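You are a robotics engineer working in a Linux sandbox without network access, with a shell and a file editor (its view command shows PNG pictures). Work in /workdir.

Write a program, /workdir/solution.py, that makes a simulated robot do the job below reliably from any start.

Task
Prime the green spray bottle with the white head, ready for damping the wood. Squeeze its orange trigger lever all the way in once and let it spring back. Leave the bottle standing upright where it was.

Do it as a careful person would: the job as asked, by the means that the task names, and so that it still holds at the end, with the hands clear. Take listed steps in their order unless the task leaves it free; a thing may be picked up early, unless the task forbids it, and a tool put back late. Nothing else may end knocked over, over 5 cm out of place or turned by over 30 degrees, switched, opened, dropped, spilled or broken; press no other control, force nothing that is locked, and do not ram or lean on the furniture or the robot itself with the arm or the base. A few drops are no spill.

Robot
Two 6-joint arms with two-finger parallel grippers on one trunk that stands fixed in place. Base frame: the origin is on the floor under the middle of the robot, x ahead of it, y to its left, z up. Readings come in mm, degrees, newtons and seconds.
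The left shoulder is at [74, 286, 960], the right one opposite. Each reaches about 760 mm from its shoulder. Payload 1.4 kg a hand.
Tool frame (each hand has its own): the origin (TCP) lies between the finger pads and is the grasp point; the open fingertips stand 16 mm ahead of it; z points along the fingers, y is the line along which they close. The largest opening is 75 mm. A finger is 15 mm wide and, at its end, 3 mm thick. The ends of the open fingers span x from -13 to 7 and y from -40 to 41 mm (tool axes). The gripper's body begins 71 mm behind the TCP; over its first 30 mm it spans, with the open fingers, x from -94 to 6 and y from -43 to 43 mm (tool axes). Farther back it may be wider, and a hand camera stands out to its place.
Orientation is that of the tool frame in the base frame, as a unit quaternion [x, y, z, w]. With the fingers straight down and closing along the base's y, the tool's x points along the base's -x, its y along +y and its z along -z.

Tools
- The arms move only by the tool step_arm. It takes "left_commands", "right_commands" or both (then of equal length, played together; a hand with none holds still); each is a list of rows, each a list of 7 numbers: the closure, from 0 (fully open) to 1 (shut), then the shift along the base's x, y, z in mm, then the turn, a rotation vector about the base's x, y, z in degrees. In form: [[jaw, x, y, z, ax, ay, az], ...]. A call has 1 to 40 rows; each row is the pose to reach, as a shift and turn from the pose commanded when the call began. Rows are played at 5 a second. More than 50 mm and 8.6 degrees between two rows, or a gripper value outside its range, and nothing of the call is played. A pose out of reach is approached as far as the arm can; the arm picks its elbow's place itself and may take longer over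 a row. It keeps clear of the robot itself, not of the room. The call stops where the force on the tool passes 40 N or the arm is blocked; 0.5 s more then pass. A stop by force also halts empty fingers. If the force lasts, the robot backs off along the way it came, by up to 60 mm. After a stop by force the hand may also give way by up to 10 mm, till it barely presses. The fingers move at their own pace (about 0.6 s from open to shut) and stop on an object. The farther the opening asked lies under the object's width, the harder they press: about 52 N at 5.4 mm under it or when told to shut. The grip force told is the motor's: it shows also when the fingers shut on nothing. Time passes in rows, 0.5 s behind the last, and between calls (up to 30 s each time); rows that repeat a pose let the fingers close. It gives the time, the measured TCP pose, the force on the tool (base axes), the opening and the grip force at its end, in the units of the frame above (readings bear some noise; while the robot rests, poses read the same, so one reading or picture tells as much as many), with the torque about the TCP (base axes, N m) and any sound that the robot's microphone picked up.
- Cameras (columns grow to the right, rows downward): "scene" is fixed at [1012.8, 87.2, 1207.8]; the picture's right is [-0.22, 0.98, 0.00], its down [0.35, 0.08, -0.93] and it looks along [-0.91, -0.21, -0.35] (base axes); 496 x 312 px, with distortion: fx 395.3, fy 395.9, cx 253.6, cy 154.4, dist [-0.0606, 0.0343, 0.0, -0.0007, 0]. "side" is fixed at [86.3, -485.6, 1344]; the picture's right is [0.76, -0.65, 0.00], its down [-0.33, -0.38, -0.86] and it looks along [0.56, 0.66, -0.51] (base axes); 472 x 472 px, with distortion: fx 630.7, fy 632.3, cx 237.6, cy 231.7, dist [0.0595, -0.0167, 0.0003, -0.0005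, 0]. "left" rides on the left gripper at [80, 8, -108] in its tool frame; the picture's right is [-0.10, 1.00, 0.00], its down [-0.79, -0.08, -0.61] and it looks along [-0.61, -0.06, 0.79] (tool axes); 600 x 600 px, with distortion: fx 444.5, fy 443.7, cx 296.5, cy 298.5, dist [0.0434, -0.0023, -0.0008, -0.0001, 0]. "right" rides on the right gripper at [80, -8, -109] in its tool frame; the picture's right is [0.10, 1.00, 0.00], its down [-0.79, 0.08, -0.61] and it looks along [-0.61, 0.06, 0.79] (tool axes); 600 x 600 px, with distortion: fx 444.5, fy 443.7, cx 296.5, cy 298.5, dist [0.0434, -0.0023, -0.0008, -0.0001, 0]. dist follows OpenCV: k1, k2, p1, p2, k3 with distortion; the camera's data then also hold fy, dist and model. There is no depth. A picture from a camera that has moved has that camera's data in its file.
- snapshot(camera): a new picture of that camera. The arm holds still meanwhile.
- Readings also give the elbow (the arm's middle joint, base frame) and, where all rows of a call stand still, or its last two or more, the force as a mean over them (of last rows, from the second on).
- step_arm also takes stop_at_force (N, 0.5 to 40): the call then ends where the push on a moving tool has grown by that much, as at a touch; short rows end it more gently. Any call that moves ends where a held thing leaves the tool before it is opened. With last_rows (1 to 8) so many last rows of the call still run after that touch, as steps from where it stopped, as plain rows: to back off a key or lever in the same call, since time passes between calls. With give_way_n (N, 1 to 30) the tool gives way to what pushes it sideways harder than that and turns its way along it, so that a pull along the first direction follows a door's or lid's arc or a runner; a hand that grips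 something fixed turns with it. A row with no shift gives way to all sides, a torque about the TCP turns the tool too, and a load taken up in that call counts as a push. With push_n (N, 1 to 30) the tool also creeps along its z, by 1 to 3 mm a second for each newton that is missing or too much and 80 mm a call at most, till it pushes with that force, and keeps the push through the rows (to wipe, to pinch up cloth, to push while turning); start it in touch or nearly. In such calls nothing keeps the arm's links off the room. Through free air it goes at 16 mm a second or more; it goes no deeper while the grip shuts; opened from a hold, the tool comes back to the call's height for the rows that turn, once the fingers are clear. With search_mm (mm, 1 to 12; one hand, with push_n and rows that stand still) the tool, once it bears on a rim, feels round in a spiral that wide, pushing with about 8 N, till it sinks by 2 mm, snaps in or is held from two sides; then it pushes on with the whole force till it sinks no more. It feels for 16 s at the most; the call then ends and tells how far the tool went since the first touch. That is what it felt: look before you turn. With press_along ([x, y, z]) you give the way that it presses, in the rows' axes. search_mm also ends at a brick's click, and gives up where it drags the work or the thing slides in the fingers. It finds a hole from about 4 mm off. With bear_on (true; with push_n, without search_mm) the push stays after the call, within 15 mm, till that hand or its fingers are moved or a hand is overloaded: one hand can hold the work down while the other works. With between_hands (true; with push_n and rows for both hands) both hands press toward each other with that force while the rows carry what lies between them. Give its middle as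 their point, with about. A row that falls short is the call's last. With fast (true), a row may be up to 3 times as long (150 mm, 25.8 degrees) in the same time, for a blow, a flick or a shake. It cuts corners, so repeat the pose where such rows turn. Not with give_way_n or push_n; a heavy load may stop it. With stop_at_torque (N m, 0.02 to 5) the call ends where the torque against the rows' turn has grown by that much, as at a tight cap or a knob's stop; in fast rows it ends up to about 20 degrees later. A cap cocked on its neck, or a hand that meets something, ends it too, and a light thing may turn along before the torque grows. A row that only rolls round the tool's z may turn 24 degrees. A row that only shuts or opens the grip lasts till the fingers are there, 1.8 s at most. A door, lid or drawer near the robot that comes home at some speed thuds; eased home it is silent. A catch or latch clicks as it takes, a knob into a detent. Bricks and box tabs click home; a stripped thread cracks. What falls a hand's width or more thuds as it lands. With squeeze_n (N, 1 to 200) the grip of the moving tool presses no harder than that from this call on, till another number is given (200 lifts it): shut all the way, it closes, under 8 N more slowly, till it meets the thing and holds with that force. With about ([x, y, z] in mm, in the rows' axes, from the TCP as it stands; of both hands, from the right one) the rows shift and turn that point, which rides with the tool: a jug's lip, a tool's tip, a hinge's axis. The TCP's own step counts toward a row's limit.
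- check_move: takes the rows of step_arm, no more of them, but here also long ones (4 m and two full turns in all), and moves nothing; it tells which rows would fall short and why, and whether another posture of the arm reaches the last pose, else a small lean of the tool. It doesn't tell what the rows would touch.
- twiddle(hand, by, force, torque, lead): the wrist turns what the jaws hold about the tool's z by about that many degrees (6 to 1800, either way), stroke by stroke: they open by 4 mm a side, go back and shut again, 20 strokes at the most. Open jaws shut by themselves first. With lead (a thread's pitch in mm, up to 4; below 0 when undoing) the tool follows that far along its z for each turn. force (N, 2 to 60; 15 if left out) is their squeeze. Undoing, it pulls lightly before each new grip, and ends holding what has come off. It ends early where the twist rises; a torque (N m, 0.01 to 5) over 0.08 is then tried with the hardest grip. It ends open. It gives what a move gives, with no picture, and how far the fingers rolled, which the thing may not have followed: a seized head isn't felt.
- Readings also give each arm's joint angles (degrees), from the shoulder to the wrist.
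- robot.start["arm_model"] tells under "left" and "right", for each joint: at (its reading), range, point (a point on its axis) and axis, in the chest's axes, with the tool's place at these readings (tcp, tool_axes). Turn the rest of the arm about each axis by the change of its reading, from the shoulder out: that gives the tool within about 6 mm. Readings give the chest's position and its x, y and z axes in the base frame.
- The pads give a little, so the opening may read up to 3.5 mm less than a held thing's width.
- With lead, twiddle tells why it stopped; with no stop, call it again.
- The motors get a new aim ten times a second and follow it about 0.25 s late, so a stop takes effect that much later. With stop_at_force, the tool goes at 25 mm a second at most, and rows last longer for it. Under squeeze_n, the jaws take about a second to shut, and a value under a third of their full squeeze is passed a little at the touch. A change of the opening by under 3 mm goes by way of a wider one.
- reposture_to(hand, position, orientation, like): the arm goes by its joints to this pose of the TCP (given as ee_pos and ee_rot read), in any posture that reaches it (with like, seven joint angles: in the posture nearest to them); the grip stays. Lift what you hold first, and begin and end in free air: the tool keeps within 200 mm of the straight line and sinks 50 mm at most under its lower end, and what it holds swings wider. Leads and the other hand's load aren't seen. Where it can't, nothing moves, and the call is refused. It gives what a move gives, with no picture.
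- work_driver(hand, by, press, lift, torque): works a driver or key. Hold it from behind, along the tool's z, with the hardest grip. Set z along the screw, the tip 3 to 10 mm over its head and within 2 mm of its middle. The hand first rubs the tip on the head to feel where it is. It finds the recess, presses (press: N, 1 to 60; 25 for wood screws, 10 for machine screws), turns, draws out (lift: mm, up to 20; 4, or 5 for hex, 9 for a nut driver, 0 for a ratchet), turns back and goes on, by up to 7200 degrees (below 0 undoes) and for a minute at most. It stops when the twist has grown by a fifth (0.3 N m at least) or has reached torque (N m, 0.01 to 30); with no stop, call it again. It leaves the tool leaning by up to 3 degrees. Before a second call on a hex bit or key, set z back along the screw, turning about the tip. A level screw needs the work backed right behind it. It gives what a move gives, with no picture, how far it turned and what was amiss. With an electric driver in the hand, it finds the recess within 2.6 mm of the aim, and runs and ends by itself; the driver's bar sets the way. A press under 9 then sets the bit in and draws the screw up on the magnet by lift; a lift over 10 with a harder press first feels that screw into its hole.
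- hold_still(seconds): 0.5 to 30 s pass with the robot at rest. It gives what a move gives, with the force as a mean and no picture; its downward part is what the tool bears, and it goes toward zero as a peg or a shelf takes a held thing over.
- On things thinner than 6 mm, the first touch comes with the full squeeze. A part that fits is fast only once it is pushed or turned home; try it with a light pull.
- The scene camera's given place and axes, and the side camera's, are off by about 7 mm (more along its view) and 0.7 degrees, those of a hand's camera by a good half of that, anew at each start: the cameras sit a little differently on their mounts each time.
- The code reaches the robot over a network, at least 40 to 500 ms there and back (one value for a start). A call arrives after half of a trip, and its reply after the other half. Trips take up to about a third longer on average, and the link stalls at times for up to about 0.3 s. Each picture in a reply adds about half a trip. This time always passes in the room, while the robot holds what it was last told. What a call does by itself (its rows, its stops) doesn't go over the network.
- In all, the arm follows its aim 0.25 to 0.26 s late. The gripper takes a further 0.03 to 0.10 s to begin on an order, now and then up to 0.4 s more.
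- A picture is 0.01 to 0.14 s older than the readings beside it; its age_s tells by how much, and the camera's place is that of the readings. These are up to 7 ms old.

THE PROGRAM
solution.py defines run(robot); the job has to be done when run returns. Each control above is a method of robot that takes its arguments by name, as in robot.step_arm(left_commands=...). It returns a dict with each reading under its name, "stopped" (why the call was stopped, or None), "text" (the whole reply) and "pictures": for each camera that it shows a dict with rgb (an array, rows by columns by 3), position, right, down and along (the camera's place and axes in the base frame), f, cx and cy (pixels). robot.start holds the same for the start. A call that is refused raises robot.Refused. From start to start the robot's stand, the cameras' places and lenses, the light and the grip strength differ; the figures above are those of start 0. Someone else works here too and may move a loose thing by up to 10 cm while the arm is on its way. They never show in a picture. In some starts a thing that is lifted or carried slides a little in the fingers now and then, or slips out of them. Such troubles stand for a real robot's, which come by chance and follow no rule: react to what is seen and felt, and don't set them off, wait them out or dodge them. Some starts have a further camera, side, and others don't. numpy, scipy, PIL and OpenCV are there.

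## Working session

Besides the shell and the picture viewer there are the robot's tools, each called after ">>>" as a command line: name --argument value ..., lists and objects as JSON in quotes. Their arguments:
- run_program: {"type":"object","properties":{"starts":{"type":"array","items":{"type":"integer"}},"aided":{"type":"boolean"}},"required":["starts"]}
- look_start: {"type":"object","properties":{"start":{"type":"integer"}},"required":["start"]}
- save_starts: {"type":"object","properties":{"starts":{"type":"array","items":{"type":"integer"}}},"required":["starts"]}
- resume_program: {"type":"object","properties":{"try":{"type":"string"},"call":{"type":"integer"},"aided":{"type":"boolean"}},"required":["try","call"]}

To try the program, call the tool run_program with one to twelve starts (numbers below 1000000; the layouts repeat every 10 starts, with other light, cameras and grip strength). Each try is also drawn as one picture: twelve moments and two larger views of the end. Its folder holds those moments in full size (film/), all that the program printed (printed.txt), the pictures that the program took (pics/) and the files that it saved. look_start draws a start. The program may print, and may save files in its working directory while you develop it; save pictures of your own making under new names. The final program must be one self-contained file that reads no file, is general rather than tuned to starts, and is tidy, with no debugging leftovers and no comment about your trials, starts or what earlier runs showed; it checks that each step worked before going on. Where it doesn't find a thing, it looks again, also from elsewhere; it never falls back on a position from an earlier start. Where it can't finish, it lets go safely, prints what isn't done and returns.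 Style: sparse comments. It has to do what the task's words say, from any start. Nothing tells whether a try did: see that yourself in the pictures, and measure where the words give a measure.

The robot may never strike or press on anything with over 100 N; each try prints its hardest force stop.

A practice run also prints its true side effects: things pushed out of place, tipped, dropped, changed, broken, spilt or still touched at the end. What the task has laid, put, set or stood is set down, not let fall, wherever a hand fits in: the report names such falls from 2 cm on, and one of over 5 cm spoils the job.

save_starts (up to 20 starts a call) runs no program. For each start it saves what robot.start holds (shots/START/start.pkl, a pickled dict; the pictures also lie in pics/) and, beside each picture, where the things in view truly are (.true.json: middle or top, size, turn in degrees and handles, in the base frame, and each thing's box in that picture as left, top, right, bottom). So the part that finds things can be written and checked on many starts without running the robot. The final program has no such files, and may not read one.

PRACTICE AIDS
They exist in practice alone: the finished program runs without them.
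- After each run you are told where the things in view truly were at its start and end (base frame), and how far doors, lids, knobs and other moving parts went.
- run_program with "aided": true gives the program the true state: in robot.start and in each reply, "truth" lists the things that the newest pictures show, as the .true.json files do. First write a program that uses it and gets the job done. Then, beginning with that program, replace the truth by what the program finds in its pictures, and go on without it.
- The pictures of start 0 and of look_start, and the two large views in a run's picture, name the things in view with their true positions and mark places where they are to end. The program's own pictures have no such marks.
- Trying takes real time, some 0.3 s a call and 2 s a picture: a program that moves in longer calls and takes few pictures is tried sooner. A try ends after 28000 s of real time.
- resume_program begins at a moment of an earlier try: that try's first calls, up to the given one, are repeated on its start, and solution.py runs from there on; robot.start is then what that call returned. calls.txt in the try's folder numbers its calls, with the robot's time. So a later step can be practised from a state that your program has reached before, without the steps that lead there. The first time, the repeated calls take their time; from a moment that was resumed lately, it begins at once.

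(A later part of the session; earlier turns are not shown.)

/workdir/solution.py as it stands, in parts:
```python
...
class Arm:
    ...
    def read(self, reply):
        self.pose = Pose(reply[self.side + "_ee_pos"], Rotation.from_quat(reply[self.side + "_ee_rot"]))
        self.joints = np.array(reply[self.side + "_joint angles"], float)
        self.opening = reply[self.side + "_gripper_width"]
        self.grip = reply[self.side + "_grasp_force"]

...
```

```bash
cd /workdir && cat -n tools/part2.py
```

```text
     1	
     2	
     3	# ---------------------------------------------------------------- moving
     4	
     5	class Arm:
     6	    def __init__(self, robot, side):
     7	        self.robot, self.side = robot, side
     8	        self.model = robot.start["arm_model"][side]
     9	        self.driven = np.any(self.model["axis"], axis=1)
    10	        self.shoulder = np.add(robot.start["chest position"], self.model["point"][0])
    11	        self.read(robot.start)
    12	        self.home = self.pose
    13	        self.slack = np.zeros(6)
    14	        picture = robot.start["pictures"][side]
    15	        self.nominal_mount = self.pose.inverse() * camera_pose(picture)
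    16	        self.mount = None
    17	        self.first_view = View(picture)
    18	
    19	    def read(self, reply):
    20	        self.pose = Pose(reply[self.side + "_ee_pos"], Rotation.from_quat(reply[self.side + "_ee_rot"]))
    21	        self.joints = np.array(reply[self.side + "_joint angles"], float)
    22	        self.opening = reply[self.side + "_gripper_width"]
    23	        self.grip = reply[self.side + "_grasp_force"]
    24	
    25	    def jacobian(self):
    26	        """The tool's shift and turn per degree of each joint."""
    27	        link, axes, points = Pose(np.zeros(3), Rotation.identity()), [], []
    28	        for axis, point, angle in zip(self.model["axis"], self.model["point"], self.joints - self.model["at"]):
    29	            axes.append(link.rot.apply(axis))
    30	            points.append(link.apply(point))
    31	            link = link.nudged(0, angle * axes[-1], point)
    32	        shifts = np.radians(np.cross(axes, link.apply(self.model["tcp"]) - points))
    33	        return np.c_[shifts, axes][self.driven].T
    34	
    35	    def play(self, rows, **options):
    36	        """Returns why the arm was stopped, if it was."""
    37	        rows = [[float(value) for value in row] for row in rows]
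    38	        reply = self.robot.step_arm(**{self.side + "_commands": rows}, **options)
    39	        self.read(reply)
    40	        return reply["stopped"]
    41	
    42	    def step_to(self, target):
    43	        return np.r_[target.pos - self.pose.pos, turn_between(self.pose.rot, target.rot)]
    44	
    45	    def reaches(self, *targets):
    46	        rows = [[0.0, *self.step_to(target).tolist()] for target in targets]
    47	        return "fall short" not in self.robot.check_move(**{self.side + "_commands": rows})["text"]
    48	
    49	    def move(self, target, stride=25.0):
    50	        """Go there with open fingers. Joints that reverse get their friction's slack on top."""
    51	        jacobian, joints, step = self.jacobian(), self.joints, self.step_to(target)
    52	        wanted = np.linalg.lstsq(jacobian, step, rcond=None)[0]
    53	        extra = ramp(abs(wanted), 0, 0.15) * (JOINT_SLACK * np.sign(wanted) - self.slack)
    54	        count = min(int(max(np.linalg.norm(step[:3]) / stride, np.linalg.norm(step[3:]) / 5)) + 2, 39)
    55	        shares = np.linspace(0, 1, count + 1)[1:]
    56	        shares = (shares + (1 - np.cos(np.pi * shares)) / 2) / 2
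    57	        stopped = self.play([[0, *(share * step + jacobian @ extra)] for share in [*shares, 1]])
    58	        moved = (self.joints - joints)[self.driven]
    59	        held_back = np.clip(self.slack + wanted + extra - moved, -JOINT_SLACK, JOINT_SLACK)
    60	        self.slack = np.where(abs(moved) > 0.25, JOINT_SLACK * np.sign(moved), held_back)
    61	        if stopped:
    62	            raise Setback(f"the {self.side} arm was stopped: {stopped}")
    63	
    64	    def set_jaws(self, openings, **options):
    65	        return self.play([[np.clip(1 - opening / OPENING, 0, 1), *np.zeros(6)] for opening in openings], **options)
    66	
    67	    def let_go(self):
    68	        for _ in range(3):
    69	            if self.opening < OPENING - 3:
    70	                self.set_jaws([*np.arange(self.opening + 4, OPENING - 3, 4), OPENING, OPENING, OPENING])
    71	        if self.opening < OPENING - 3:
    72	            raise Setback(f"the {self.side} hand does not open")
    73	
    74	    def back_off(self, distance):
    75	        self.move(self.pose * Pose([0, 0, -distance], Rotation.identity()), stride=12)
    76	
    77	    def withdraw(self):
    78	        """Let go, and draw a reaching hand straight back."""
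    79	        self.let_go()
    80	        if self.pose.rot.apply(UP)[2] > -0.5:
    81	            self.back_off(np.clip(self.pose.pos[0] - self.home.pos[0] - 40, 60, 130))
    82	
    83	    def park(self):
    84	        place = np.array([self.home.pos[0] + 20, self.shoulder[1], self.home.pos[2] + 20])
    85	        if np.linalg.norm(self.pose.pos - place) > 30:
    86	            self.move(Pose(place, about_y(-15) * self.home.rot))
    87	
    88	    def view(self):
    89	        picture = self.robot.snapshot(camera=self.side)["pictures"][self.side]
    90	        tool = camera_pose(picture) * self.nominal_mount.inverse()
    91	        if self.mount is None:
    92	            self.mount = calibrate_mount([View(picture), self.first_view], self.nominal_mount)
    93	        return View(picture, tool * self.mount, tool, self.opening)
    94	
    95	    def look(self, last=None):
    96	        for _ in range(2):
    97	            view = self.view()
    98	            seen = best_of([find_bottle(view), last and fit(view, last.pose, [2, 2, 2])])
    99	            if seen:
   100	                return seen
   101	        raise Setback("the hand's camera does not see the bottle standing")
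   102	
   103	    def lever_angle(self, bottle):
   104	        """How far the trigger is pulled, or None if the picture does not tell."""
   105	        view = self.view()
   106	        seen = best_of(fit(view, bottle, [1, 1, 1], guess, 15) for guess in np.linspace(0, FULL_STROKE, 3))
   107	        return seen and seen.lever
   108	
   109	
   110	def levelled(pose):
   111	    """The bottle without its lean toward the hand, which a side view hardly tells."""
   112	    nozzle = pose.rot.apply([1, 0, 0])
   113	    across = np.cross(UP, nozzle) / np.linalg.norm(nozzle[:2])
   114	    rot = Rotation.from_matrix(np.c_[nozzle, across, np.cross(nozzle, across)])
   115	    return Pose(pose.apply(COLLAR) - rot.apply(COLLAR), rot)
   116	
   117	
   118	def pinch_pose(bottle, way, gap=0.0):
   119	    """The hand, coming along the bottle's y (way is 1 or -1), this far short of the pinch.
   120	
   121	    It is level near the bottle. Farther off it dips, which lifts its camera off the table.
   122	    """
   123	    ahead = about_z(way * PINCH_SLANT).apply([0, way, 0])
   124	    dip = about_y(15 * ramp(gap, 60, STANDOFF))
   125	    axes = Rotation.from_matrix(np.c_[-UP, np.cross(UP, ahead), ahead])
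   126	    return bottle * Pose(PINCH - (PINCH_SHORT + gap) * ahead, axes * dip)
   127	
   128	
   129	# ---------------------------------------------------------------- the job
   130	
   131	def survey(robot, arms):
   132	    """The bottle's rough pose, from the fixed cameras or else from the hands' cameras."""
   133	    for camera in ("scene", "side"):
   134	        if camera in robot.start["pictures"]:
   135	            seen = find_bottle(View(robot.snapshot(camera=camera)["pictures"][camera]))
   136	            if seen and seen.match > 0.68:  # a half hidden bottle gives a false heading
   137	                return seen.pose
   138	    for arm in arms:
   139	        arm.park()
   140	    for arm in arms:
   141	        for share in (0.2, 0.8):
   142	            place = [arm.home.pos[0] + 20, share * arm.shoulder[1], arm.home.pos[2] + 60]
   143	            arm.move(Pose(place, about_y(-25) * arm.home.rot))
   144	            seen = find_bottle(arm.view())
   145	            if seen and seen.match > 0.55:
   146	                return seen.pose
   147	        arm.park()
   148	    raise Setback("no camera sees the bottle standing")
   149	
   150	
   151	def way_in(bottle, direction):
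   152	    return 1 if bottle.rot.apply([0, 1, 0]) @ direction > 0 else -1
   153	
   154	
   155	def choose_approach(arms, bottle):
   156	    """The nearer arm that reaches the bottle's side, and its first pose there. Parks the other arm."""
   157	    near, far = sorted(arms, key=lambda arm: np.linalg.norm(bottle.pos - arm.shoulder))
   158	    for arm, other in ((near, far), (far, near)):
   159	        other.park()
   160	        way = way_in(bottle, bottle.pos - arm.shoulder)
   161	        hand = pinch_pose(bottle, way, STANDOFF)
   162	        if arm.reaches(hand, pinch_pose(bottle, way, 15)):
   163	            return arm, hand
   164	    raise Setback("neither arm reaches the bottle's side")
   165	
   166	
   167	def close_in(arm):
   168	    """Steer the open fingers around neck and trigger, looking again after every step."""
   169	    seen = None
   170	    for _ in range(20):
   171	        seen = arm.look(seen)
   172	        bottle = levelled(seen.pose)
   173	        way = way_in(bottle, arm.pose.rot.apply(UP))
   174	        low, side, depth = pinch_pose(bottle, way).inverse().apply(arm.pose.pos)
   175	        gap, astray = -depth, max(abs(side), abs(low) / 2)
   176	        askew = np.linalg.norm(turn_between(arm.pose.rot, pinch_pose(bottle, way, gap).rot))
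   177	        # Going deeper lifts the fingers' sloping upper edge on the trigger just as rising does.
   178	        edge_height = -low - FINGER_SLOPE * gap
   179	        if -9 < gap < 5 and -2.5 < edge_height < 3 and abs(side) < 3.5 and askew < 6:
   180	            return seen.pose
   181	        if askew > 45 or gap < -20:
   182	            raise Setback("the bottle stands differently now")
   183	        if gap < 45 and (astray > 10 or askew > 12):
   184	            arm.back_off(70 - gap)
   185	            continue
   186	        if gap < 20:
   187	            low = np.clip(low, -2, 4)
   188	            target = pinch_pose(bottle, way, -low / FINGER_SLOPE) * Pose([low, 0, 0], Rotation.identity())
   189	        else:
   190	            if astray < 3 + 0.3 * max(gap - 30, 0) and askew < 4 + 0.1 * gap:
   191	                gap -= np.clip(0.45 * gap, 16, 50)
   192	            target = pinch_pose(bottle, way, gap)
   193	        if gap < 25 and askew < 4:
   194	            target.rot = arm.pose.rot
   195	        arm.move(target, stride=np.clip(gap / 4, 6, 20))
   196	    raise Setback("the fingers did not get around the trigger")
   197	
   198	
   199	def squeeze(arm, bottle):
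   200	    """One stroke, carried on by stages until the trigger is both seen and felt at its stop."""
   201	    asked, seen = OPENING, False
   202	    for opening, force in SQUEEZE_STAGES:
   203	        arm.set_jaws([*np.arange(asked - 4, opening, -4), *[opening] * 4], squeeze_n=force)
   204	        asked = opening
   205	        angle = arm.lever_angle(bottle)
   206	        seen = seen or (angle is not None and angle >= FULL_STROKE)
   207	        felt = arm.grip > 12 and arm.opening < WIDEST_PINCH
   208	        if seen and felt:
   209	            return
   210	    seen_short = angle is not None and angle < FULL_STROKE - 4
   211	    if not seen and (seen_short or not felt):
   212	        raise Setback(f"the trigger did not go all the way in (opening {arm.opening:.0f} mm)")
   213	
   214	
   215	def finish(arm, bottle):
   216	    """Let the trigger go, get clear, and see that all is as it was."""
   217	    arm.let_go()
   218	    angle = arm.lever_angle(bottle)
   219	    arm.withdraw()
   220	    seen = arm.look()
   221	    if angle is None or angle > 4:
   222	        angle = arm.lever_angle(seen.pose)
   223	    if angle is None or angle > 4:
   224	        raise Setback("the trigger is not seen to have sprung back")
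   225	    if np.linalg.norm(seen.pose.apply(COLLAR) - bottle.apply(COLLAR)) > 40:
   226	        raise Setback("the bottle has shifted")
   227	
   228	
   229	def run(robot):
   230	    arms = [Arm(robot, "left"), Arm(robot, "right")]
   231	    failures = (Setback, robot.Refused)
   232	    for _ in range(ATTEMPTS):
   233	        arm = None
   234	        try:
   235	            arm, hand = choose_approach(arms, levelled(survey(robot, arms)))
   236	            arm.move(hand)
   237	            bottle = close_in(arm)
   238	            squeeze(arm, bottle)
   239	            break
   240	        except failures as failure:
   241	            print(f"Setback: {failure}.")
   242	        try:
   243	            if arm:
   244	                arm.withdraw()
   245	                arm.park()
   246	        except failures as failure:
   247	            print(f"Not done: the bottle is not primed, and {failure}.")
   248	            return
   249	    else:
   250	        print("Not done: the bottle is not primed.")
   251	        return
   252	    try:
   253	        finish(arm, bottle)
   254	        print("Done: the trigger went all the way in once and sprang back; the bottle stands.")
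   255	    except failures as failure:
   256	        print(f"The trigger was squeezed once, but {failure}.")
```

```bash
cd /workdir && python - <<'E'
import ast,re,collections
src=open('solution.py').read()
t=ast.parse(src)
defs=[]
for n in ast.walk(t):
    if isinstance(n,(ast.FunctionDef,ast.ClassDef)): defs.append(n.name)
for n in t.body:
    if isinstance(n,ast.Assign):
        for x in ast.walk(n.targets[0]):
            if isinstance(x,ast.Name): defs.append(x.id)
    if isinstance(n,(ast.Import,ast.ImportFrom)):
        for a in n.names: defs.append(a.asname or a.name)
for d in defs:
    c=len(re.findall(r'\b'+re.escape(d)+r'\b',src))
    if c<2: print('unused?',d)
print('max line',max(map(len,src.splitlines())))
print([l for l in src.splitlines() if re.search(r'open\(|truth|imwrite|pickle',l)])
E
tail -5 solution.py; python -c "import solution; print('ok')"
```

```text
unused? __mul__
max line 115
[]
    try:
        finish(arm, bottle)
        print("Done: the trigger went all the way in once and sprang back; the bottle stands.")
    except failures as failure:
        print(f"The trigger was squeezed once, but {failure}.")
ok
```

>>> run_program --starts '[100,101,102,103,104,105,106,107,108,109,110,111]'

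```text
start 100: the program ran to its end; ended at 46 s after 23 calls; force stops 0; side effects: none; picture: runs/021_start100/film.png
truly, at the start (base frame, mm): water spray bottle trigger middle [565.0, -61.0, 980.0], turned to -0.0 degrees (shut 0.0, open 20.0); water spray bottle middle [565.0, -92.0, 912.0], turned -90.0 degrees
truly, at the end (base frame, mm): water spray bottle trigger middle [565.0, -57.0, 980.0], turned to -0.0 degrees (shut 0.0, open 20.0); water spray bottle middle [565.0, -87.0, 912.0], turned -90.0 degrees; right long clamp screw handle middle [806.0, -177.0, 852.0], turned to -0.0 degrees (shut -3024.0, open 1080.0); left long clamp screw handle middle [801.0, 132.0, 852.0], turned to 0.0 degrees (shut -3888.0, open 216.0)
truly, parts that move: water spray bottle trigger turns from 0 (shut) to 20 (open) degrees: -0 at the start, -0 to 20 on the way, -0 at the end; right long clamp screw handle turns from -3024 (shut) to 1080 (open) degrees: -0 at the start, -0 to -0 on the way, -0 at the end; left long clamp screw handle turns from -3888 (shut) to 216 (open) degrees: 0 at the start, 0 to 0 on the way, 0 at the end; right long clamp sliding jaw slides from 68 (shut) to 1000 (open) mm: 871.4 at the start, 871.4 to 871.4 on the way, 871.4 at the end; left long clamp clutch tab turns from 0 (shut) to 9 (open) degrees: -0 at the start, -0 to -0 on the way, -0 at the end; left long clamp sliding jaw slides from 68 (shut) to 1000 (open) mm: 876.5 at the start, 876.5 to 876.5 on the way, 876.5 at the end; left long clamp swivel pad slides from -27 (shut) to 2 (open) mm: 0 at the start, 0 to 0 on the way, 0 at the end; near cross clamp sliding jaw slides from 68 (shut) to 1000 (open) mm: 458.2 at the start, 458.2 to 458.2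 on the way, 458.2 at the end
Done: the trigger went all the way in once and sprang back; the bottle stands.

start 101: the program ran to its end; ended at 45 s after 23 calls; force stops 0; side effects: none; picture: runs/021_start101/film.png
truly, at the start (base frame, mm): water spray bottle trigger middle [665.0, -11.0, 980.0], turned to -0.0 degrees (shut 0.0, open 20.0); water spray bottle middle [665.0, -42.0, 912.0], turned -90.0 degrees
truly, at the end (base frame, mm): water spray bottle trigger middle [664.0, -8.0, 980.0], turned to -0.0 degrees (shut 0.0, open 20.0); water spray bottle middle [665.0, -39.0, 912.0], turned -89.0 degrees; right long clamp screw handle middle [906.0, -127.0, 852.0], turned to -0.0 degrees (shut -3024.0, open 1080.0); left long clamp screw handle middle [901.0, 182.0, 852.0], turned to 0.0 degrees (shut -3888.0, open 216.0)
truly, parts that move: water spray bottle trigger turns from 0 (shut) to 20 (open) degrees: -0 at the start, -0 to 20 on the way, -0 at the end; right long clamp screw handle turns from -3024 (shut) to 1080 (open) degrees: -0 at the start, -0 to -0 on the way, -0 at the end; left long clamp screw handle turns from -3888 (shut) to 216 (open) degrees: 0 at the start, 0 to 0 on the way, 0 at the end; right long clamp clutch tab turns from 0 (shut) to 9 (open) degrees: -0 at the start, -0 to -0 on the way, -0 at the end; left long clamp clutch tab turns from 0 (shut) to 9 (open) degrees: -0 at the start, -0 to -0 on the way, -0 at the end; left long clamp sliding jaw slides from 68 (shut) to 1000 (open) mm: 876.5 at the start, 876.5 to 876.5 on the way, 876.5 at the end; left long clamp swivel pad slides from -27 (shut) to 2 (open) mm: 0 at the start, 0 to 0 on the way, 0 at the end
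Done: the trigger went all the way in once and sprang back; the bottle stands.

start 102: the program ran to its end; ended at 45 s after 21 calls; force stops 0; side effects: none; picture: runs/021_start102/film.png
truly, at the start (base frame, mm): water spray bottle trigger middle [565.0, -11.0, 980.0], turned to -0.0 degrees (shut 0.0, open 20.0); water spray bottle middle [565.0, -42.0, 912.0], turned -90.0 degrees
truly, at the end (base frame, mm): water spray bottle trigger middle [565.0, -7.0, 980.0], turned to -0.0 degrees (shut 0.0, open 20.0); water spray bottle middle [565.0, -38.0, 912.0], turned -90.0 degrees; right long clamp screw handle middle [806.0, -127.0, 852.0], turned to -0.0 degrees (shut -3024.0, open 1080.0); left long clamp screw handle middle [801.0, 182.0, 852.0], turned to 0.0 degrees (shut -3888.0, open 216.0)
truly, parts that move: water spray bottle trigger turns from 0 (shut) to 20 (open) degrees: -0 at the start, -0 to 20 on the way, -0 at the end; right long clamp screw handle turns from -3024 (shut) to 1080 (open) degrees: -0 at the start, -0 to -0 on the way, -0 at the end; left long clamp screw handle turns from -3888 (shut) to 216 (open) degrees: 0 at the start, 0 to 0 on the way, 0 at the end; right long clamp clutch tab turns from 0 (shut) to 9 (open) degrees: -0 at the start, -0 to -0 on the way, -0 at the end; right long clamp sliding jaw slides from 68 (shut) to 1000 (open) mm: 871.4 at the start, 871.4 to 871.4 on the way, 871.4 at the end; left long clamp clutch tab turns from 0 (shut) to 9 (open) degrees: -0 at the start, -0 to -0 on the way, -0 at the end; right long clamp swivel pad slides from -21 (shut) to 8 (open) mm: -0 at the start, -0 to -0 on the way, -0 at the end; left long clamp sliding jaw slides from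 68 (shut) to 1000 (open) mm: 876.5 at the start, 876.5 to 876.5 on the way, 876.5 at the end
Done: the trigger went all the way in once and sprang back; the bottle stands.

start 103: the program ran to its end; ended at 45 s after 21 calls; force stops 0; side effects: none; picture: runs/021_start103/film.png
truly, at the start (base frame, mm): water spray bottle trigger middle [565.0, -61.0, 980.0], turned to -0.0 degrees (shut 0.0, open 20.0); water spray bottle middle [565.0, -92.0, 912.0], turned -90.0 degrees
truly, at the end (base frame, mm): water spray bottle trigger middle [565.0, -56.0, 980.0], turned to -0.0 degrees (shut 0.0, open 20.0); water spray bottle middle [565.0, -87.0, 912.0], turned -90.0 degrees; right long clamp screw handle middle [806.0, -177.0, 852.0], turned to -0.0 degrees (shut -3024.0, open 1080.0)
truly, parts that move: water spray bottle trigger turns from 0 (shut) to 20 (open) degrees: -0 at the start, -0 to 20 on the way, -0 at the end; right long clamp screw handle turns from -3024 (shut) to 1080 (open) degrees: -0 at the start, -0 to -0 on the way, -0 at the end; left long clamp screw handle turns from -3888 (shut) to 216 (open) degrees: 0 at the start, 0 to 0 on the way, 0 at the end; right long clamp clutch tab turns from 0 (shut) to 9 (open) degrees: -0 at the start, -0 to -0 on the way, -0 at the end
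Done: the trigger went all the way in once and sprang back; the bottle stands.

start 104: the program ran to its end; ended at 47 s after 23 calls; force stops 0; side effects: none; picture: runs/021_start104/film.png
truly, at the start (base frame, mm): water spray bottle trigger middle [665.0, -11.0, 980.0], turned to -0.0 degrees (shut 0.0, open 20.0); water spray bottle middle [665.0, -42.0, 912.0], turned -90.0 degrees
truly, at the end (base frame, mm): water spray bottle trigger middle [665.0, -6.0, 980.0], turned to -0.0 degrees (shut 0.0, open 20.0); water spray bottle middle [665.0, -37.0, 912.0], turned -90.0 degrees; right long clamp screw handle middle [906.0, -127.0, 852.0], turned to -0.0 degrees (shut -3024.0, open 1080.0)
truly, parts that move: water spray bottle trigger turns from 0 (shut) to 20 (open) degrees: -0 at the start, -0 to 20 on the way, -0 at the end; right long clamp screw handle turns from -3024 (shut) to 1080 (open) degrees: -0 at the start, -0 to -0 on the way, -0 at the end; left long clamp screw handle turns from -3888 (shut) to 216 (open) degrees: 0 at the start, 0 to 0 on the way, 0 at the end; right long clamp clutch tab turns from 0 (shut) to 9 (open) degrees: -0 at the start, -0 to -0 on the way, -0 at the end; right long clamp sliding jaw slides from 68 (shut) to 1000 (open) mm: 871.4 at the start, 871.4 to 871.4 on the way, 871.4 at the end; right long clamp swivel pad slides from -21 (shut) to 8 (open) mm: -0 at the start, -0 to -0 on the way, -0 at the end; near cross clamp sliding jaw slides from 68 (shut) to 1000 (open) mm: 458.2 at the start, 458.2 to 458.2 on the way, 458.2 at the end
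Done: the trigger went all the way in once and sprang back; the bottle stands.

start 105: the program ran to its end; ended at 42 s after 21 calls; force stops 0; side effects: none; picture: runs/021_start105/film.png
truly, at the start (base frame, mm): water spray bottle trigger middle [565.0, -11.0, 980.0], turned to -0.0 degrees (shut 0.0, open 20.0); water spray bottle middle [565.0, -42.0, 912.0], turned -90.0 degrees
truly, at the end (base frame, mm): water spray bottle trigger middle [564.0, -9.0, 980.0], turned to -0.0 degrees (shut 0.0, open 20.0); water spray bottle middle [565.0, -39.0, 912.0], turned -89.0 degrees; left long clamp screw handle middle [801.0, 182.0, 852.0], turned to 0.0 degrees (shut -3888.0, open 216.0)
truly, parts that move: water spray bottle trigger turns from 0 (shut) to 20 (open) degrees: -0 at the start, -0 to 20 on the way, -0 at the end; left long clamp screw handle turns from -3888 (shut) to 216 (open) degrees: 0 at the start, 0 to 0 on the way, 0 at the end; right long clamp clutch tab turns from 0 (shut) to 9 (open) degrees: -0 at the start, -0 to -0 on the way, -0 at the end; right long clamp sliding jaw slides from 68 (shut) to 1000 (open) mm: 871.4 at the start, 871.4 to 871.4 on the way, 871.4 at the end; left long clamp clutch tab turns from 0 (shut) to 9 (open) degrees: -0 at the start, -0 to -0 on the way, -0 at the end; left long clamp sliding jaw slides from 68 (shut) to 1000 (open) mm: 876.5 at the start, 876.5 to 876.5 on the way, 876.5 at the end; left long clamp swivel pad slides from -27 (shut) to 2 (open) mm: 0 at the start, 0 to 0 on the way, 0 at the end
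Done: the trigger went all the way in once and sprang back; the bottle stands.

start 106: the program ran to its end; ended at 52 s after 23 calls; force stops 0; side effects: none; picture: runs/021_start106/film.png
truly, at the start (base frame, mm): water spray bottle trigger middle [565.0, -61.0, 980.0], turned to -0.0 degrees (shut 0.0, open 20.0); water spray bottle middle [565.0, -92.0, 912.0], turned -90.0 degrees
truly, at the end (base frame, mm): water spray bottle trigger middle [564.0, -58.0, 980.0], turned to -0.0 degrees (shut 0.0, open 20.0); water spray bottle middle [565.0, -89.0, 912.0], turned -89.0 degrees; left long clamp screw handle middle [801.0, 132.0, 852.0], turned to 0.0 degrees (shut -3888.0, open 216.0)
truly, parts that move: water spray bottle trigger turns from 0 (shut) to 20 (open) degrees: -0 at the start, -0 to 20 on the way, -0 at the end; right long clamp screw handle turns from -3024 (shut) to 1080 (open) degrees: -0 at the start, -0 to -0 on the way, -0 at the end; left long clamp screw handle turns from -3888 (shut) to 216 (open) degrees: 0 at the start, 0 to 0 on the way, 0 at the end; right long clamp clutch tab turns from 0 (shut) to 9 (open) degrees: -0 at the start, -0 to -0 on the way, -0 at the end; right long clamp sliding jaw slides from 68 (shut) to 1000 (open) mm: 871.4 at the start, 871.4 to 871.4 on the way, 871.4 at the end; right long clamp swivel pad slides from -21 (shut) to 8 (open) mm: -0 at the start, -0 to -0 on the way, -0 at the end; left long clamp sliding jaw slides from 68 (shut) to 1000 (open) mm: 876.5 at the start, 876.5 to 876.5 on the way, 876.5 at the end; near cross clamp sliding jaw slides from 68 (shut) to 1000 (open) mm: 458.2 at the start, 458.2 to 458.2 on the way, 458.2 at the end
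Done: the trigger went all the way in once and sprang back; the bottle stands.

start 107: the program ran to its end; ended at 43 s after 21 calls; force stops 0; side effects: none; picture: runs/021_start107/film.png
truly, at the start (base frame, mm): water spray bottle trigger middle [665.0, -11.0, 980.0], turned to -0.0 degrees (shut 0.0, open 20.0); water spray bottle middle [665.0, -42.0, 912.0], turned -90.0 degrees
truly, at the end (base frame, mm): water spray bottle trigger middle [664.0, -7.0, 980.0], turned to -0.0 degrees (shut 0.0, open 20.0); water spray bottle middle [665.0, -38.0, 912.0], turned -89.0 degrees; right long clamp screw handle middle [906.0, -127.0, 852.0], turned to -0.0 degrees (shut -3024.0, open 1080.0); left long clamp screw handle middle [901.0, 182.0, 852.0], turned to 0.0 degrees (shut -3888.0, open 216.0)
truly, parts that move: water spray bottle trigger turns from 0 (shut) to 20 (open) degrees: -0 at the start, -0 to 20 on the way, -0 at the end; right long clamp screw handle turns from -3024 (shut) to 1080 (open) degrees: -0 at the start, -0 to -0 on the way, -0 at the end; left long clamp screw handle turns from -3888 (shut) to 216 (open) degrees: 0 at the start, 0 to 0 on the way, 0 at the end; right long clamp clutch tab turns from 0 (shut) to 9 (open) degrees: -0 at the start, -0 to -0 on the way, -0 at the end; right long clamp sliding jaw slides from 68 (shut) to 1000 (open) mm: 871.4 at the start, 871.4 to 871.4 on the way, 871.4 at the end; right long clamp swivel pad slides from -21 (shut) to 8 (open) mm: -0 at the start, -0 to -0 on the way, -0 at the end; left long clamp swivel pad slides from -27 (shut) to 2 (open) mm: 0 at the start, 0 to 0 on the way, 0 at the end; near cross clamp sliding jaw slides from 68 (shut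) to 1000 (open) mm: 458.2 at the start, 458.2 to 458.2 on the way, 458.2 at the end
Done: the trigger went all the way in once and sprang back; the bottle stands.

start 108: the program ran to its end; ended at 43 s after 21 calls; force stops 0; side effects: none; picture: runs/021_start108/film.png
truly, at the start (base frame, mm): water spray bottle trigger middle [565.0, -11.0, 980.0], turned to -0.0 degrees (shut 0.0, open 20.0); water spray bottle middle [565.0, -42.0, 912.0], turned -90.0 degrees
truly, at the end (base frame, mm): water spray bottle trigger middle [565.0, -9.0, 980.0], turned to -0.0 degrees (shut 0.0, open 20.0); water spray bottle middle [565.0, -39.0, 912.0], turned -90.0 degrees; right long clamp screw handle middle [806.0, -127.0, 852.0], turned to -0.0 degrees (shut -3024.0, open 1080.0); left long clamp screw handle middle [801.0, 182.0, 852.0], turned to 0.0 degrees (shut -3888.0, open 216.0)
truly, parts that move: water spray bottle trigger turns from 0 (shut) to 20 (open) degrees: -0 at the start, -0 to 20 on the way, -0 at the end; right long clamp screw handle turns from -3024 (shut) to 1080 (open) degrees: -0 at the start, -0 to -0 on the way, -0 at the end; left long clamp screw handle turns from -3888 (shut) to 216 (open) degrees: 0 at the start, 0 to 0 on the way, 0 at the end; right long clamp clutch tab turns from 0 (shut) to 9 (open) degrees: -0 at the start, -0 to -0 on the way, -0 at the end; right long clamp sliding jaw slides from 68 (shut) to 1000 (open) mm: 871.4 at the start, 871.4 to 871.4 on the way, 871.4 at the end; left long clamp clutch tab turns from 0 (shut) to 9 (open) degrees: -0 at the start, -0 to -0 on the way, -0 at the end; left long clamp sliding jaw slides from 68 (shut) to 1000 (open) mm: 876.5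 at the start, 876.5 to 876.5 on the way, 876.5 at the end; left long clamp swivel pad slides from -27 (shut) to 2 (open) mm: 0 at the start, 0 to 0 on the way, 0 at the end
Done: the trigger went all the way in once and sprang back; the bottle stands.

start 109: the program ran to its end; ended at 53 s after 23 calls; force stops 0; side effects: none; picture: runs/021_start109/film.png
truly, at the start (base frame, mm): water spray bottle trigger middle [665.0, -11.0, 980.0], turned to -0.0 degrees (shut 0.0, open 20.0); water spray bottle middle [665.0, -42.0, 912.0], turned -90.0 degrees
truly, at the end (base frame, mm): water spray bottle trigger middle [665.0, -5.0, 980.0], turned to -0.0 degrees (shut 0.0, open 20.0); water spray bottle middle [665.0, -36.0, 912.0], turned -90.0 degrees; right long clamp screw handle middle [906.0, -127.0, 852.0], turned to -0.0 degrees (shut -3024.0, open 1080.0)
truly, parts that move: water spray bottle trigger turns from 0 (shut) to 20 (open) degrees: -0 at the start, -0 to 20 on the way, -0 at the end; right long clamp screw handle turns from -3024 (shut) to 1080 (open) degrees: -0 at the start, -0 to -0 on the way, -0 at the end; left long clamp screw handle turns from -3888 (shut) to 216 (open) degrees: 0 at the start, 0 to 0 on the way, 0 at the end; right long clamp sliding jaw slides from 68 (shut) to 1000 (open) mm: 871.4 at the start, 871.4 to 871.4 on the way, 871.4 at the end
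Done: the trigger went all the way in once and sprang back; the bottle stands.

start 110: the program ran to its end; ended at 53 s after 23 calls; force stops 0; side effects: none; picture: runs/021_start110/film.png
truly, at the start (base frame, mm): water spray bottle trigger middle [565.0, -61.0, 980.0], turned to -0.0 degrees (shut 0.0, open 20.0); water spray bottle middle [565.0, -92.0, 912.0], turned -90.0 degrees
truly, at the end (base frame, mm): water spray bottle trigger middle [565.0, -55.0, 980.0], turned to -0.0 degrees (shut 0.0, open 20.0); water spray bottle middle [565.0, -85.0, 912.0], turned -90.0 degrees; left long clamp screw handle middle [801.0, 132.0, 852.0], turned to 0.0 degrees (shut -3888.0, open 216.0)
truly, parts that move: water spray bottle trigger turns from 0 (shut) to 20 (open) degrees: -0 at the start, -0 to 20 on the way, -0 at the end; right long clamp screw handle turns from -3024 (shut) to 1080 (open) degrees: -0 at the start, -0 to -0 on the way, -0 at the end; left long clamp screw handle turns from -3888 (shut) to 216 (open) degrees: 0 at the start, 0 to 0 on the way, 0 at the end; right long clamp clutch tab turns from 0 (shut) to 9 (open) degrees: -0 at the start, -0 to -0 on the way, -0 at the end; right long clamp sliding jaw slides from 68 (shut) to 1000 (open) mm: 871.4 at the start, 871.4 to 871.4 on the way, 871.4 at the end; left long clamp sliding jaw slides from 68 (shut) to 1000 (open) mm: 876.5 at the start, 876.5 to 876.5 on the way, 876.5 at the end; left long clamp swivel pad slides from -27 (shut) to 2 (open) mm: 0 at the start, 0 to 0 on the way, 0 at the end
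Done: the trigger went all the way in once and sprang back; the bottle stands.

start 111: the program ran to its end; ended at 41 s after 21 calls; force stops 0; side effects: none; picture: runs/021_start111/film.png
truly, at the start (base frame, mm): water spray bottle trigger middle [665.0, -11.0, 980.0], turned to -0.0 degrees (shut 0.0, open 20.0); water spray bottle middle [665.0, -42.0, 912.0], turned -90.0 degrees
truly, at the end (base frame, mm): water spray bottle trigger middle [665.0, -7.0, 980.0], turned to -0.0 degrees (shut 0.0, open 20.0); water spray bottle middle [665.0, -38.0, 912.0], turned -90.0 degrees; right long clamp screw handle middle [906.0, -127.0, 852.0], turned to -0.0 degrees (shut -3024.0, open 1080.0)
truly, parts that move: water spray bottle trigger turns from 0 (shut) to 20 (open) degrees: -0 at the start, -0 to 20 on the way, -0 at the end; right long clamp screw handle turns from -3024 (shut) to 1080 (open) degrees: -0 at the start, -0 to -0 on the way, -0 at the end; left long clamp screw handle turns from -3888 (shut) to 216 (open) degrees: 0 at the start, 0 to 0 on the way, 0 at the end
Done: the trigger went all the way in once and sprang back; the bottle stands.
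```

View /workdir/runs/021_start100/film.png

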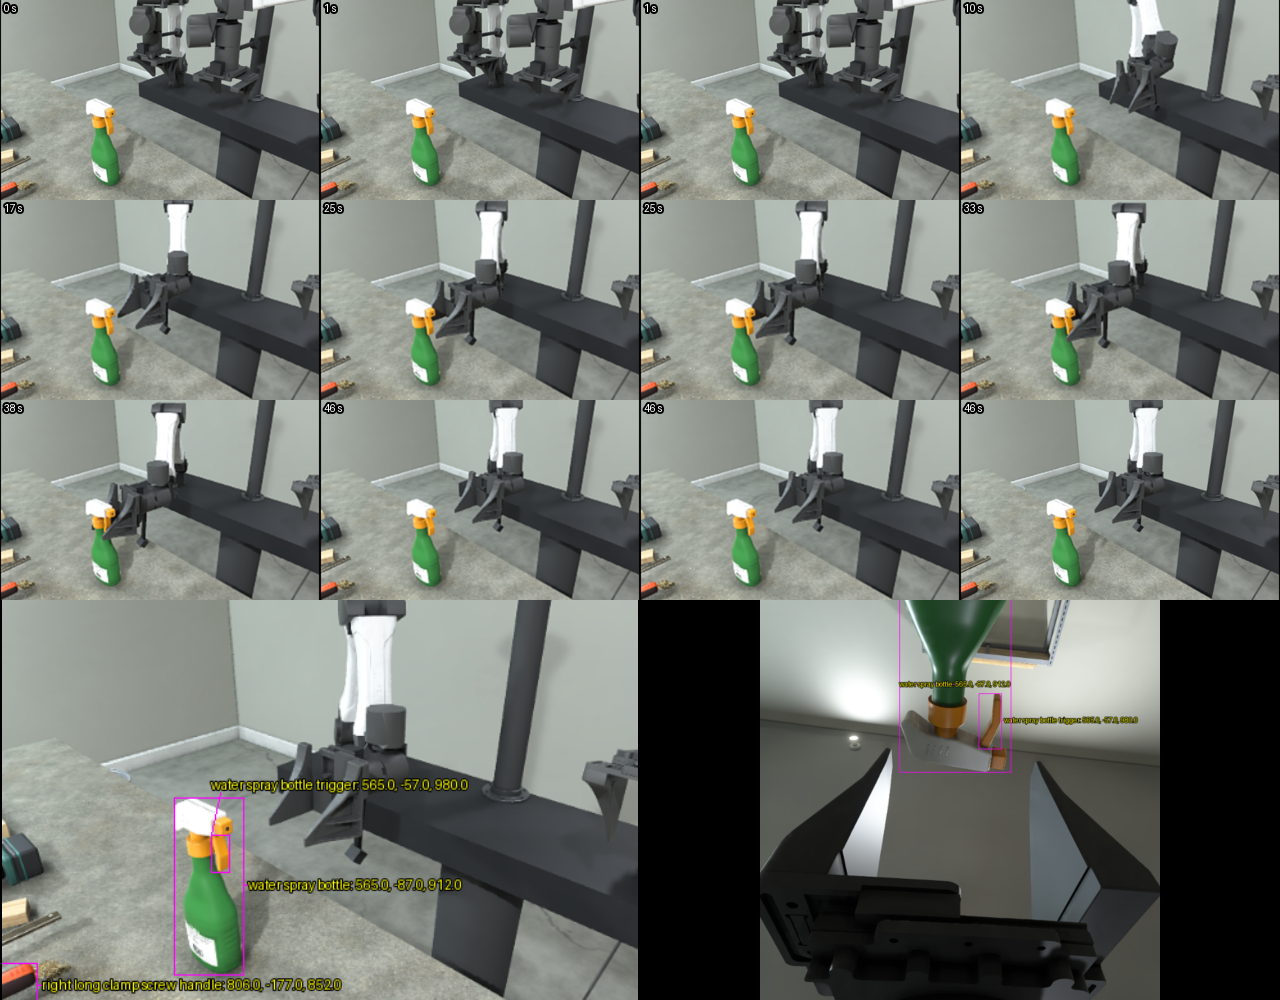

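View /workdir/runs/021_start109/film.png

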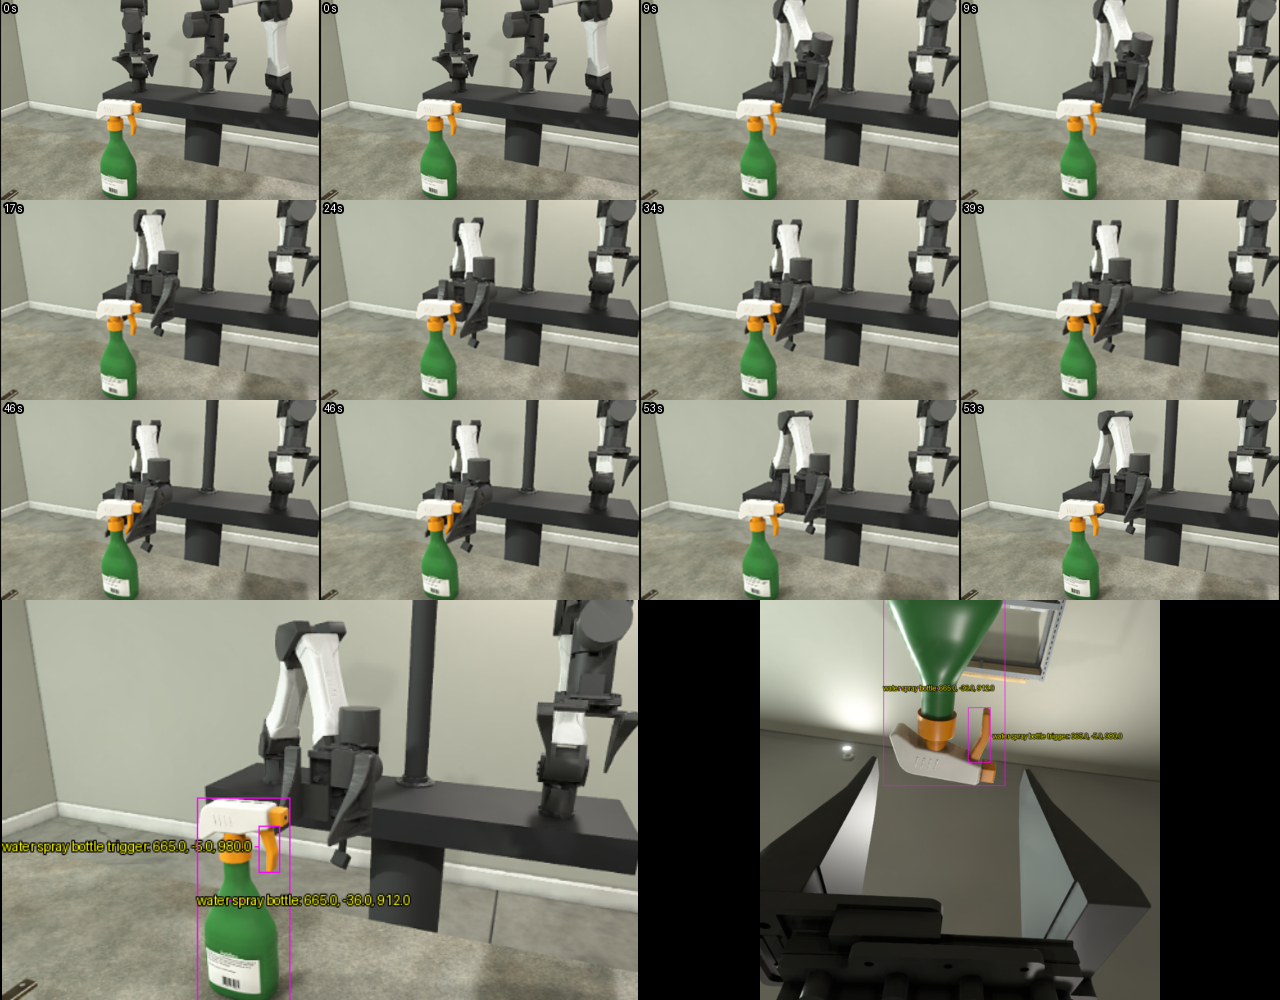

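```bash
cd /workdir && cat tools/part1.py tools/part2.py | cmp - solution.py && echo "solution.py = part1+part2" ; ls runs/021_start100 runs/021_start100/pics; cat runs/021_start100/calls.txt | cut -c1-170; for d in runs/021_start1*; do echo "$d: $(cat $d/printed.txt | tr '\n' '|')"; done
```

```text
solution.py = part1+part2
runs/021_start100:
calls.txt
film
film.png
pics
printed.txt
solution.py

runs/021_start100/pics:
000_left.json
000_left.png
000_right.json
000_right.png
000_scene.json
000_scene.png
000_side.json
000_side.png
001_scene.json
001_scene.png
006_right.json
006_right.png
008_right.json
008_right.png
011_right.json
011_right.png
013_right.json
013_right.png
016_right.json
016_right.png
018_right.json
018_right.png
021_right.json
021_right.png
024_right.json
024_right.png
026_right.json
026_right.png
029_right.json
029_right.png
1 0.7 s snapshot
2 5.2 s step_arm
3 5.3 s check_move
4 9.6 s step_arm
5 9.8 s snapshot
6 13.2 s step_arm
7 13.4 s snapshot
8 16.9 s step_arm
9 17.1 s snapshot
10 20.8 s step_arm
11 20.9 s snapshot
12 24.8 s step_arm
13 25.0 s snapshot
14 28.7 s step_arm
15 28.9 s snapshot
16 32.5 s step_arm
17 32.7 s snapshot
18 38.3 s step_arm
19 38.5 s snapshot
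20 41.8 s step_arm
21 41.9 s snapshot
22 46.0 s step_arm
23 46.2 s snapshot
runs/021_start100: Done: the trigger went all the way in once and sprang back; the bottle stands.|
runs/021_start101: Done: the trigger went all the way in once and sprang back; the bottle stands.|
runs/021_start102: Done: the trigger went all the way in once and sprang back; the bottle stands.|
runs/021_start103: Done: the trigger went all the way in once and sprang back; the bottle stands.|
runs/021_start104: Done: the trigger went all the way in once and sprang back; the bottle stands.|
runs/021_start105: Done: the trigger went all the way in once and sprang back; the bottle stands.|
runs/021_start106: Done: the trigger went all the way in once and sprang back; the bottle stands.|
runs/021_start107: Done: the trigger went all the way in once and sprang back; the bottle stands.|
runs/021_start108: Done: the trigger went all the way in once and sprang back; the bottle stands.|
runs/021_start109: Done: the trigger went all the way in once and sprang back; the bottle stands.|
runs/021_start110: Done: the trigger went all the way in once and sprang back; the bottle stands.|
runs/021_start111: Done: the trigger went all the way in once and sprang back; the bottle stands.|
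```

```bash
cd /workdir && cmp solution.py runs/021_start111/solution.py && echo "same file as in the last tries"
```

```text
same file as in the last tries
```

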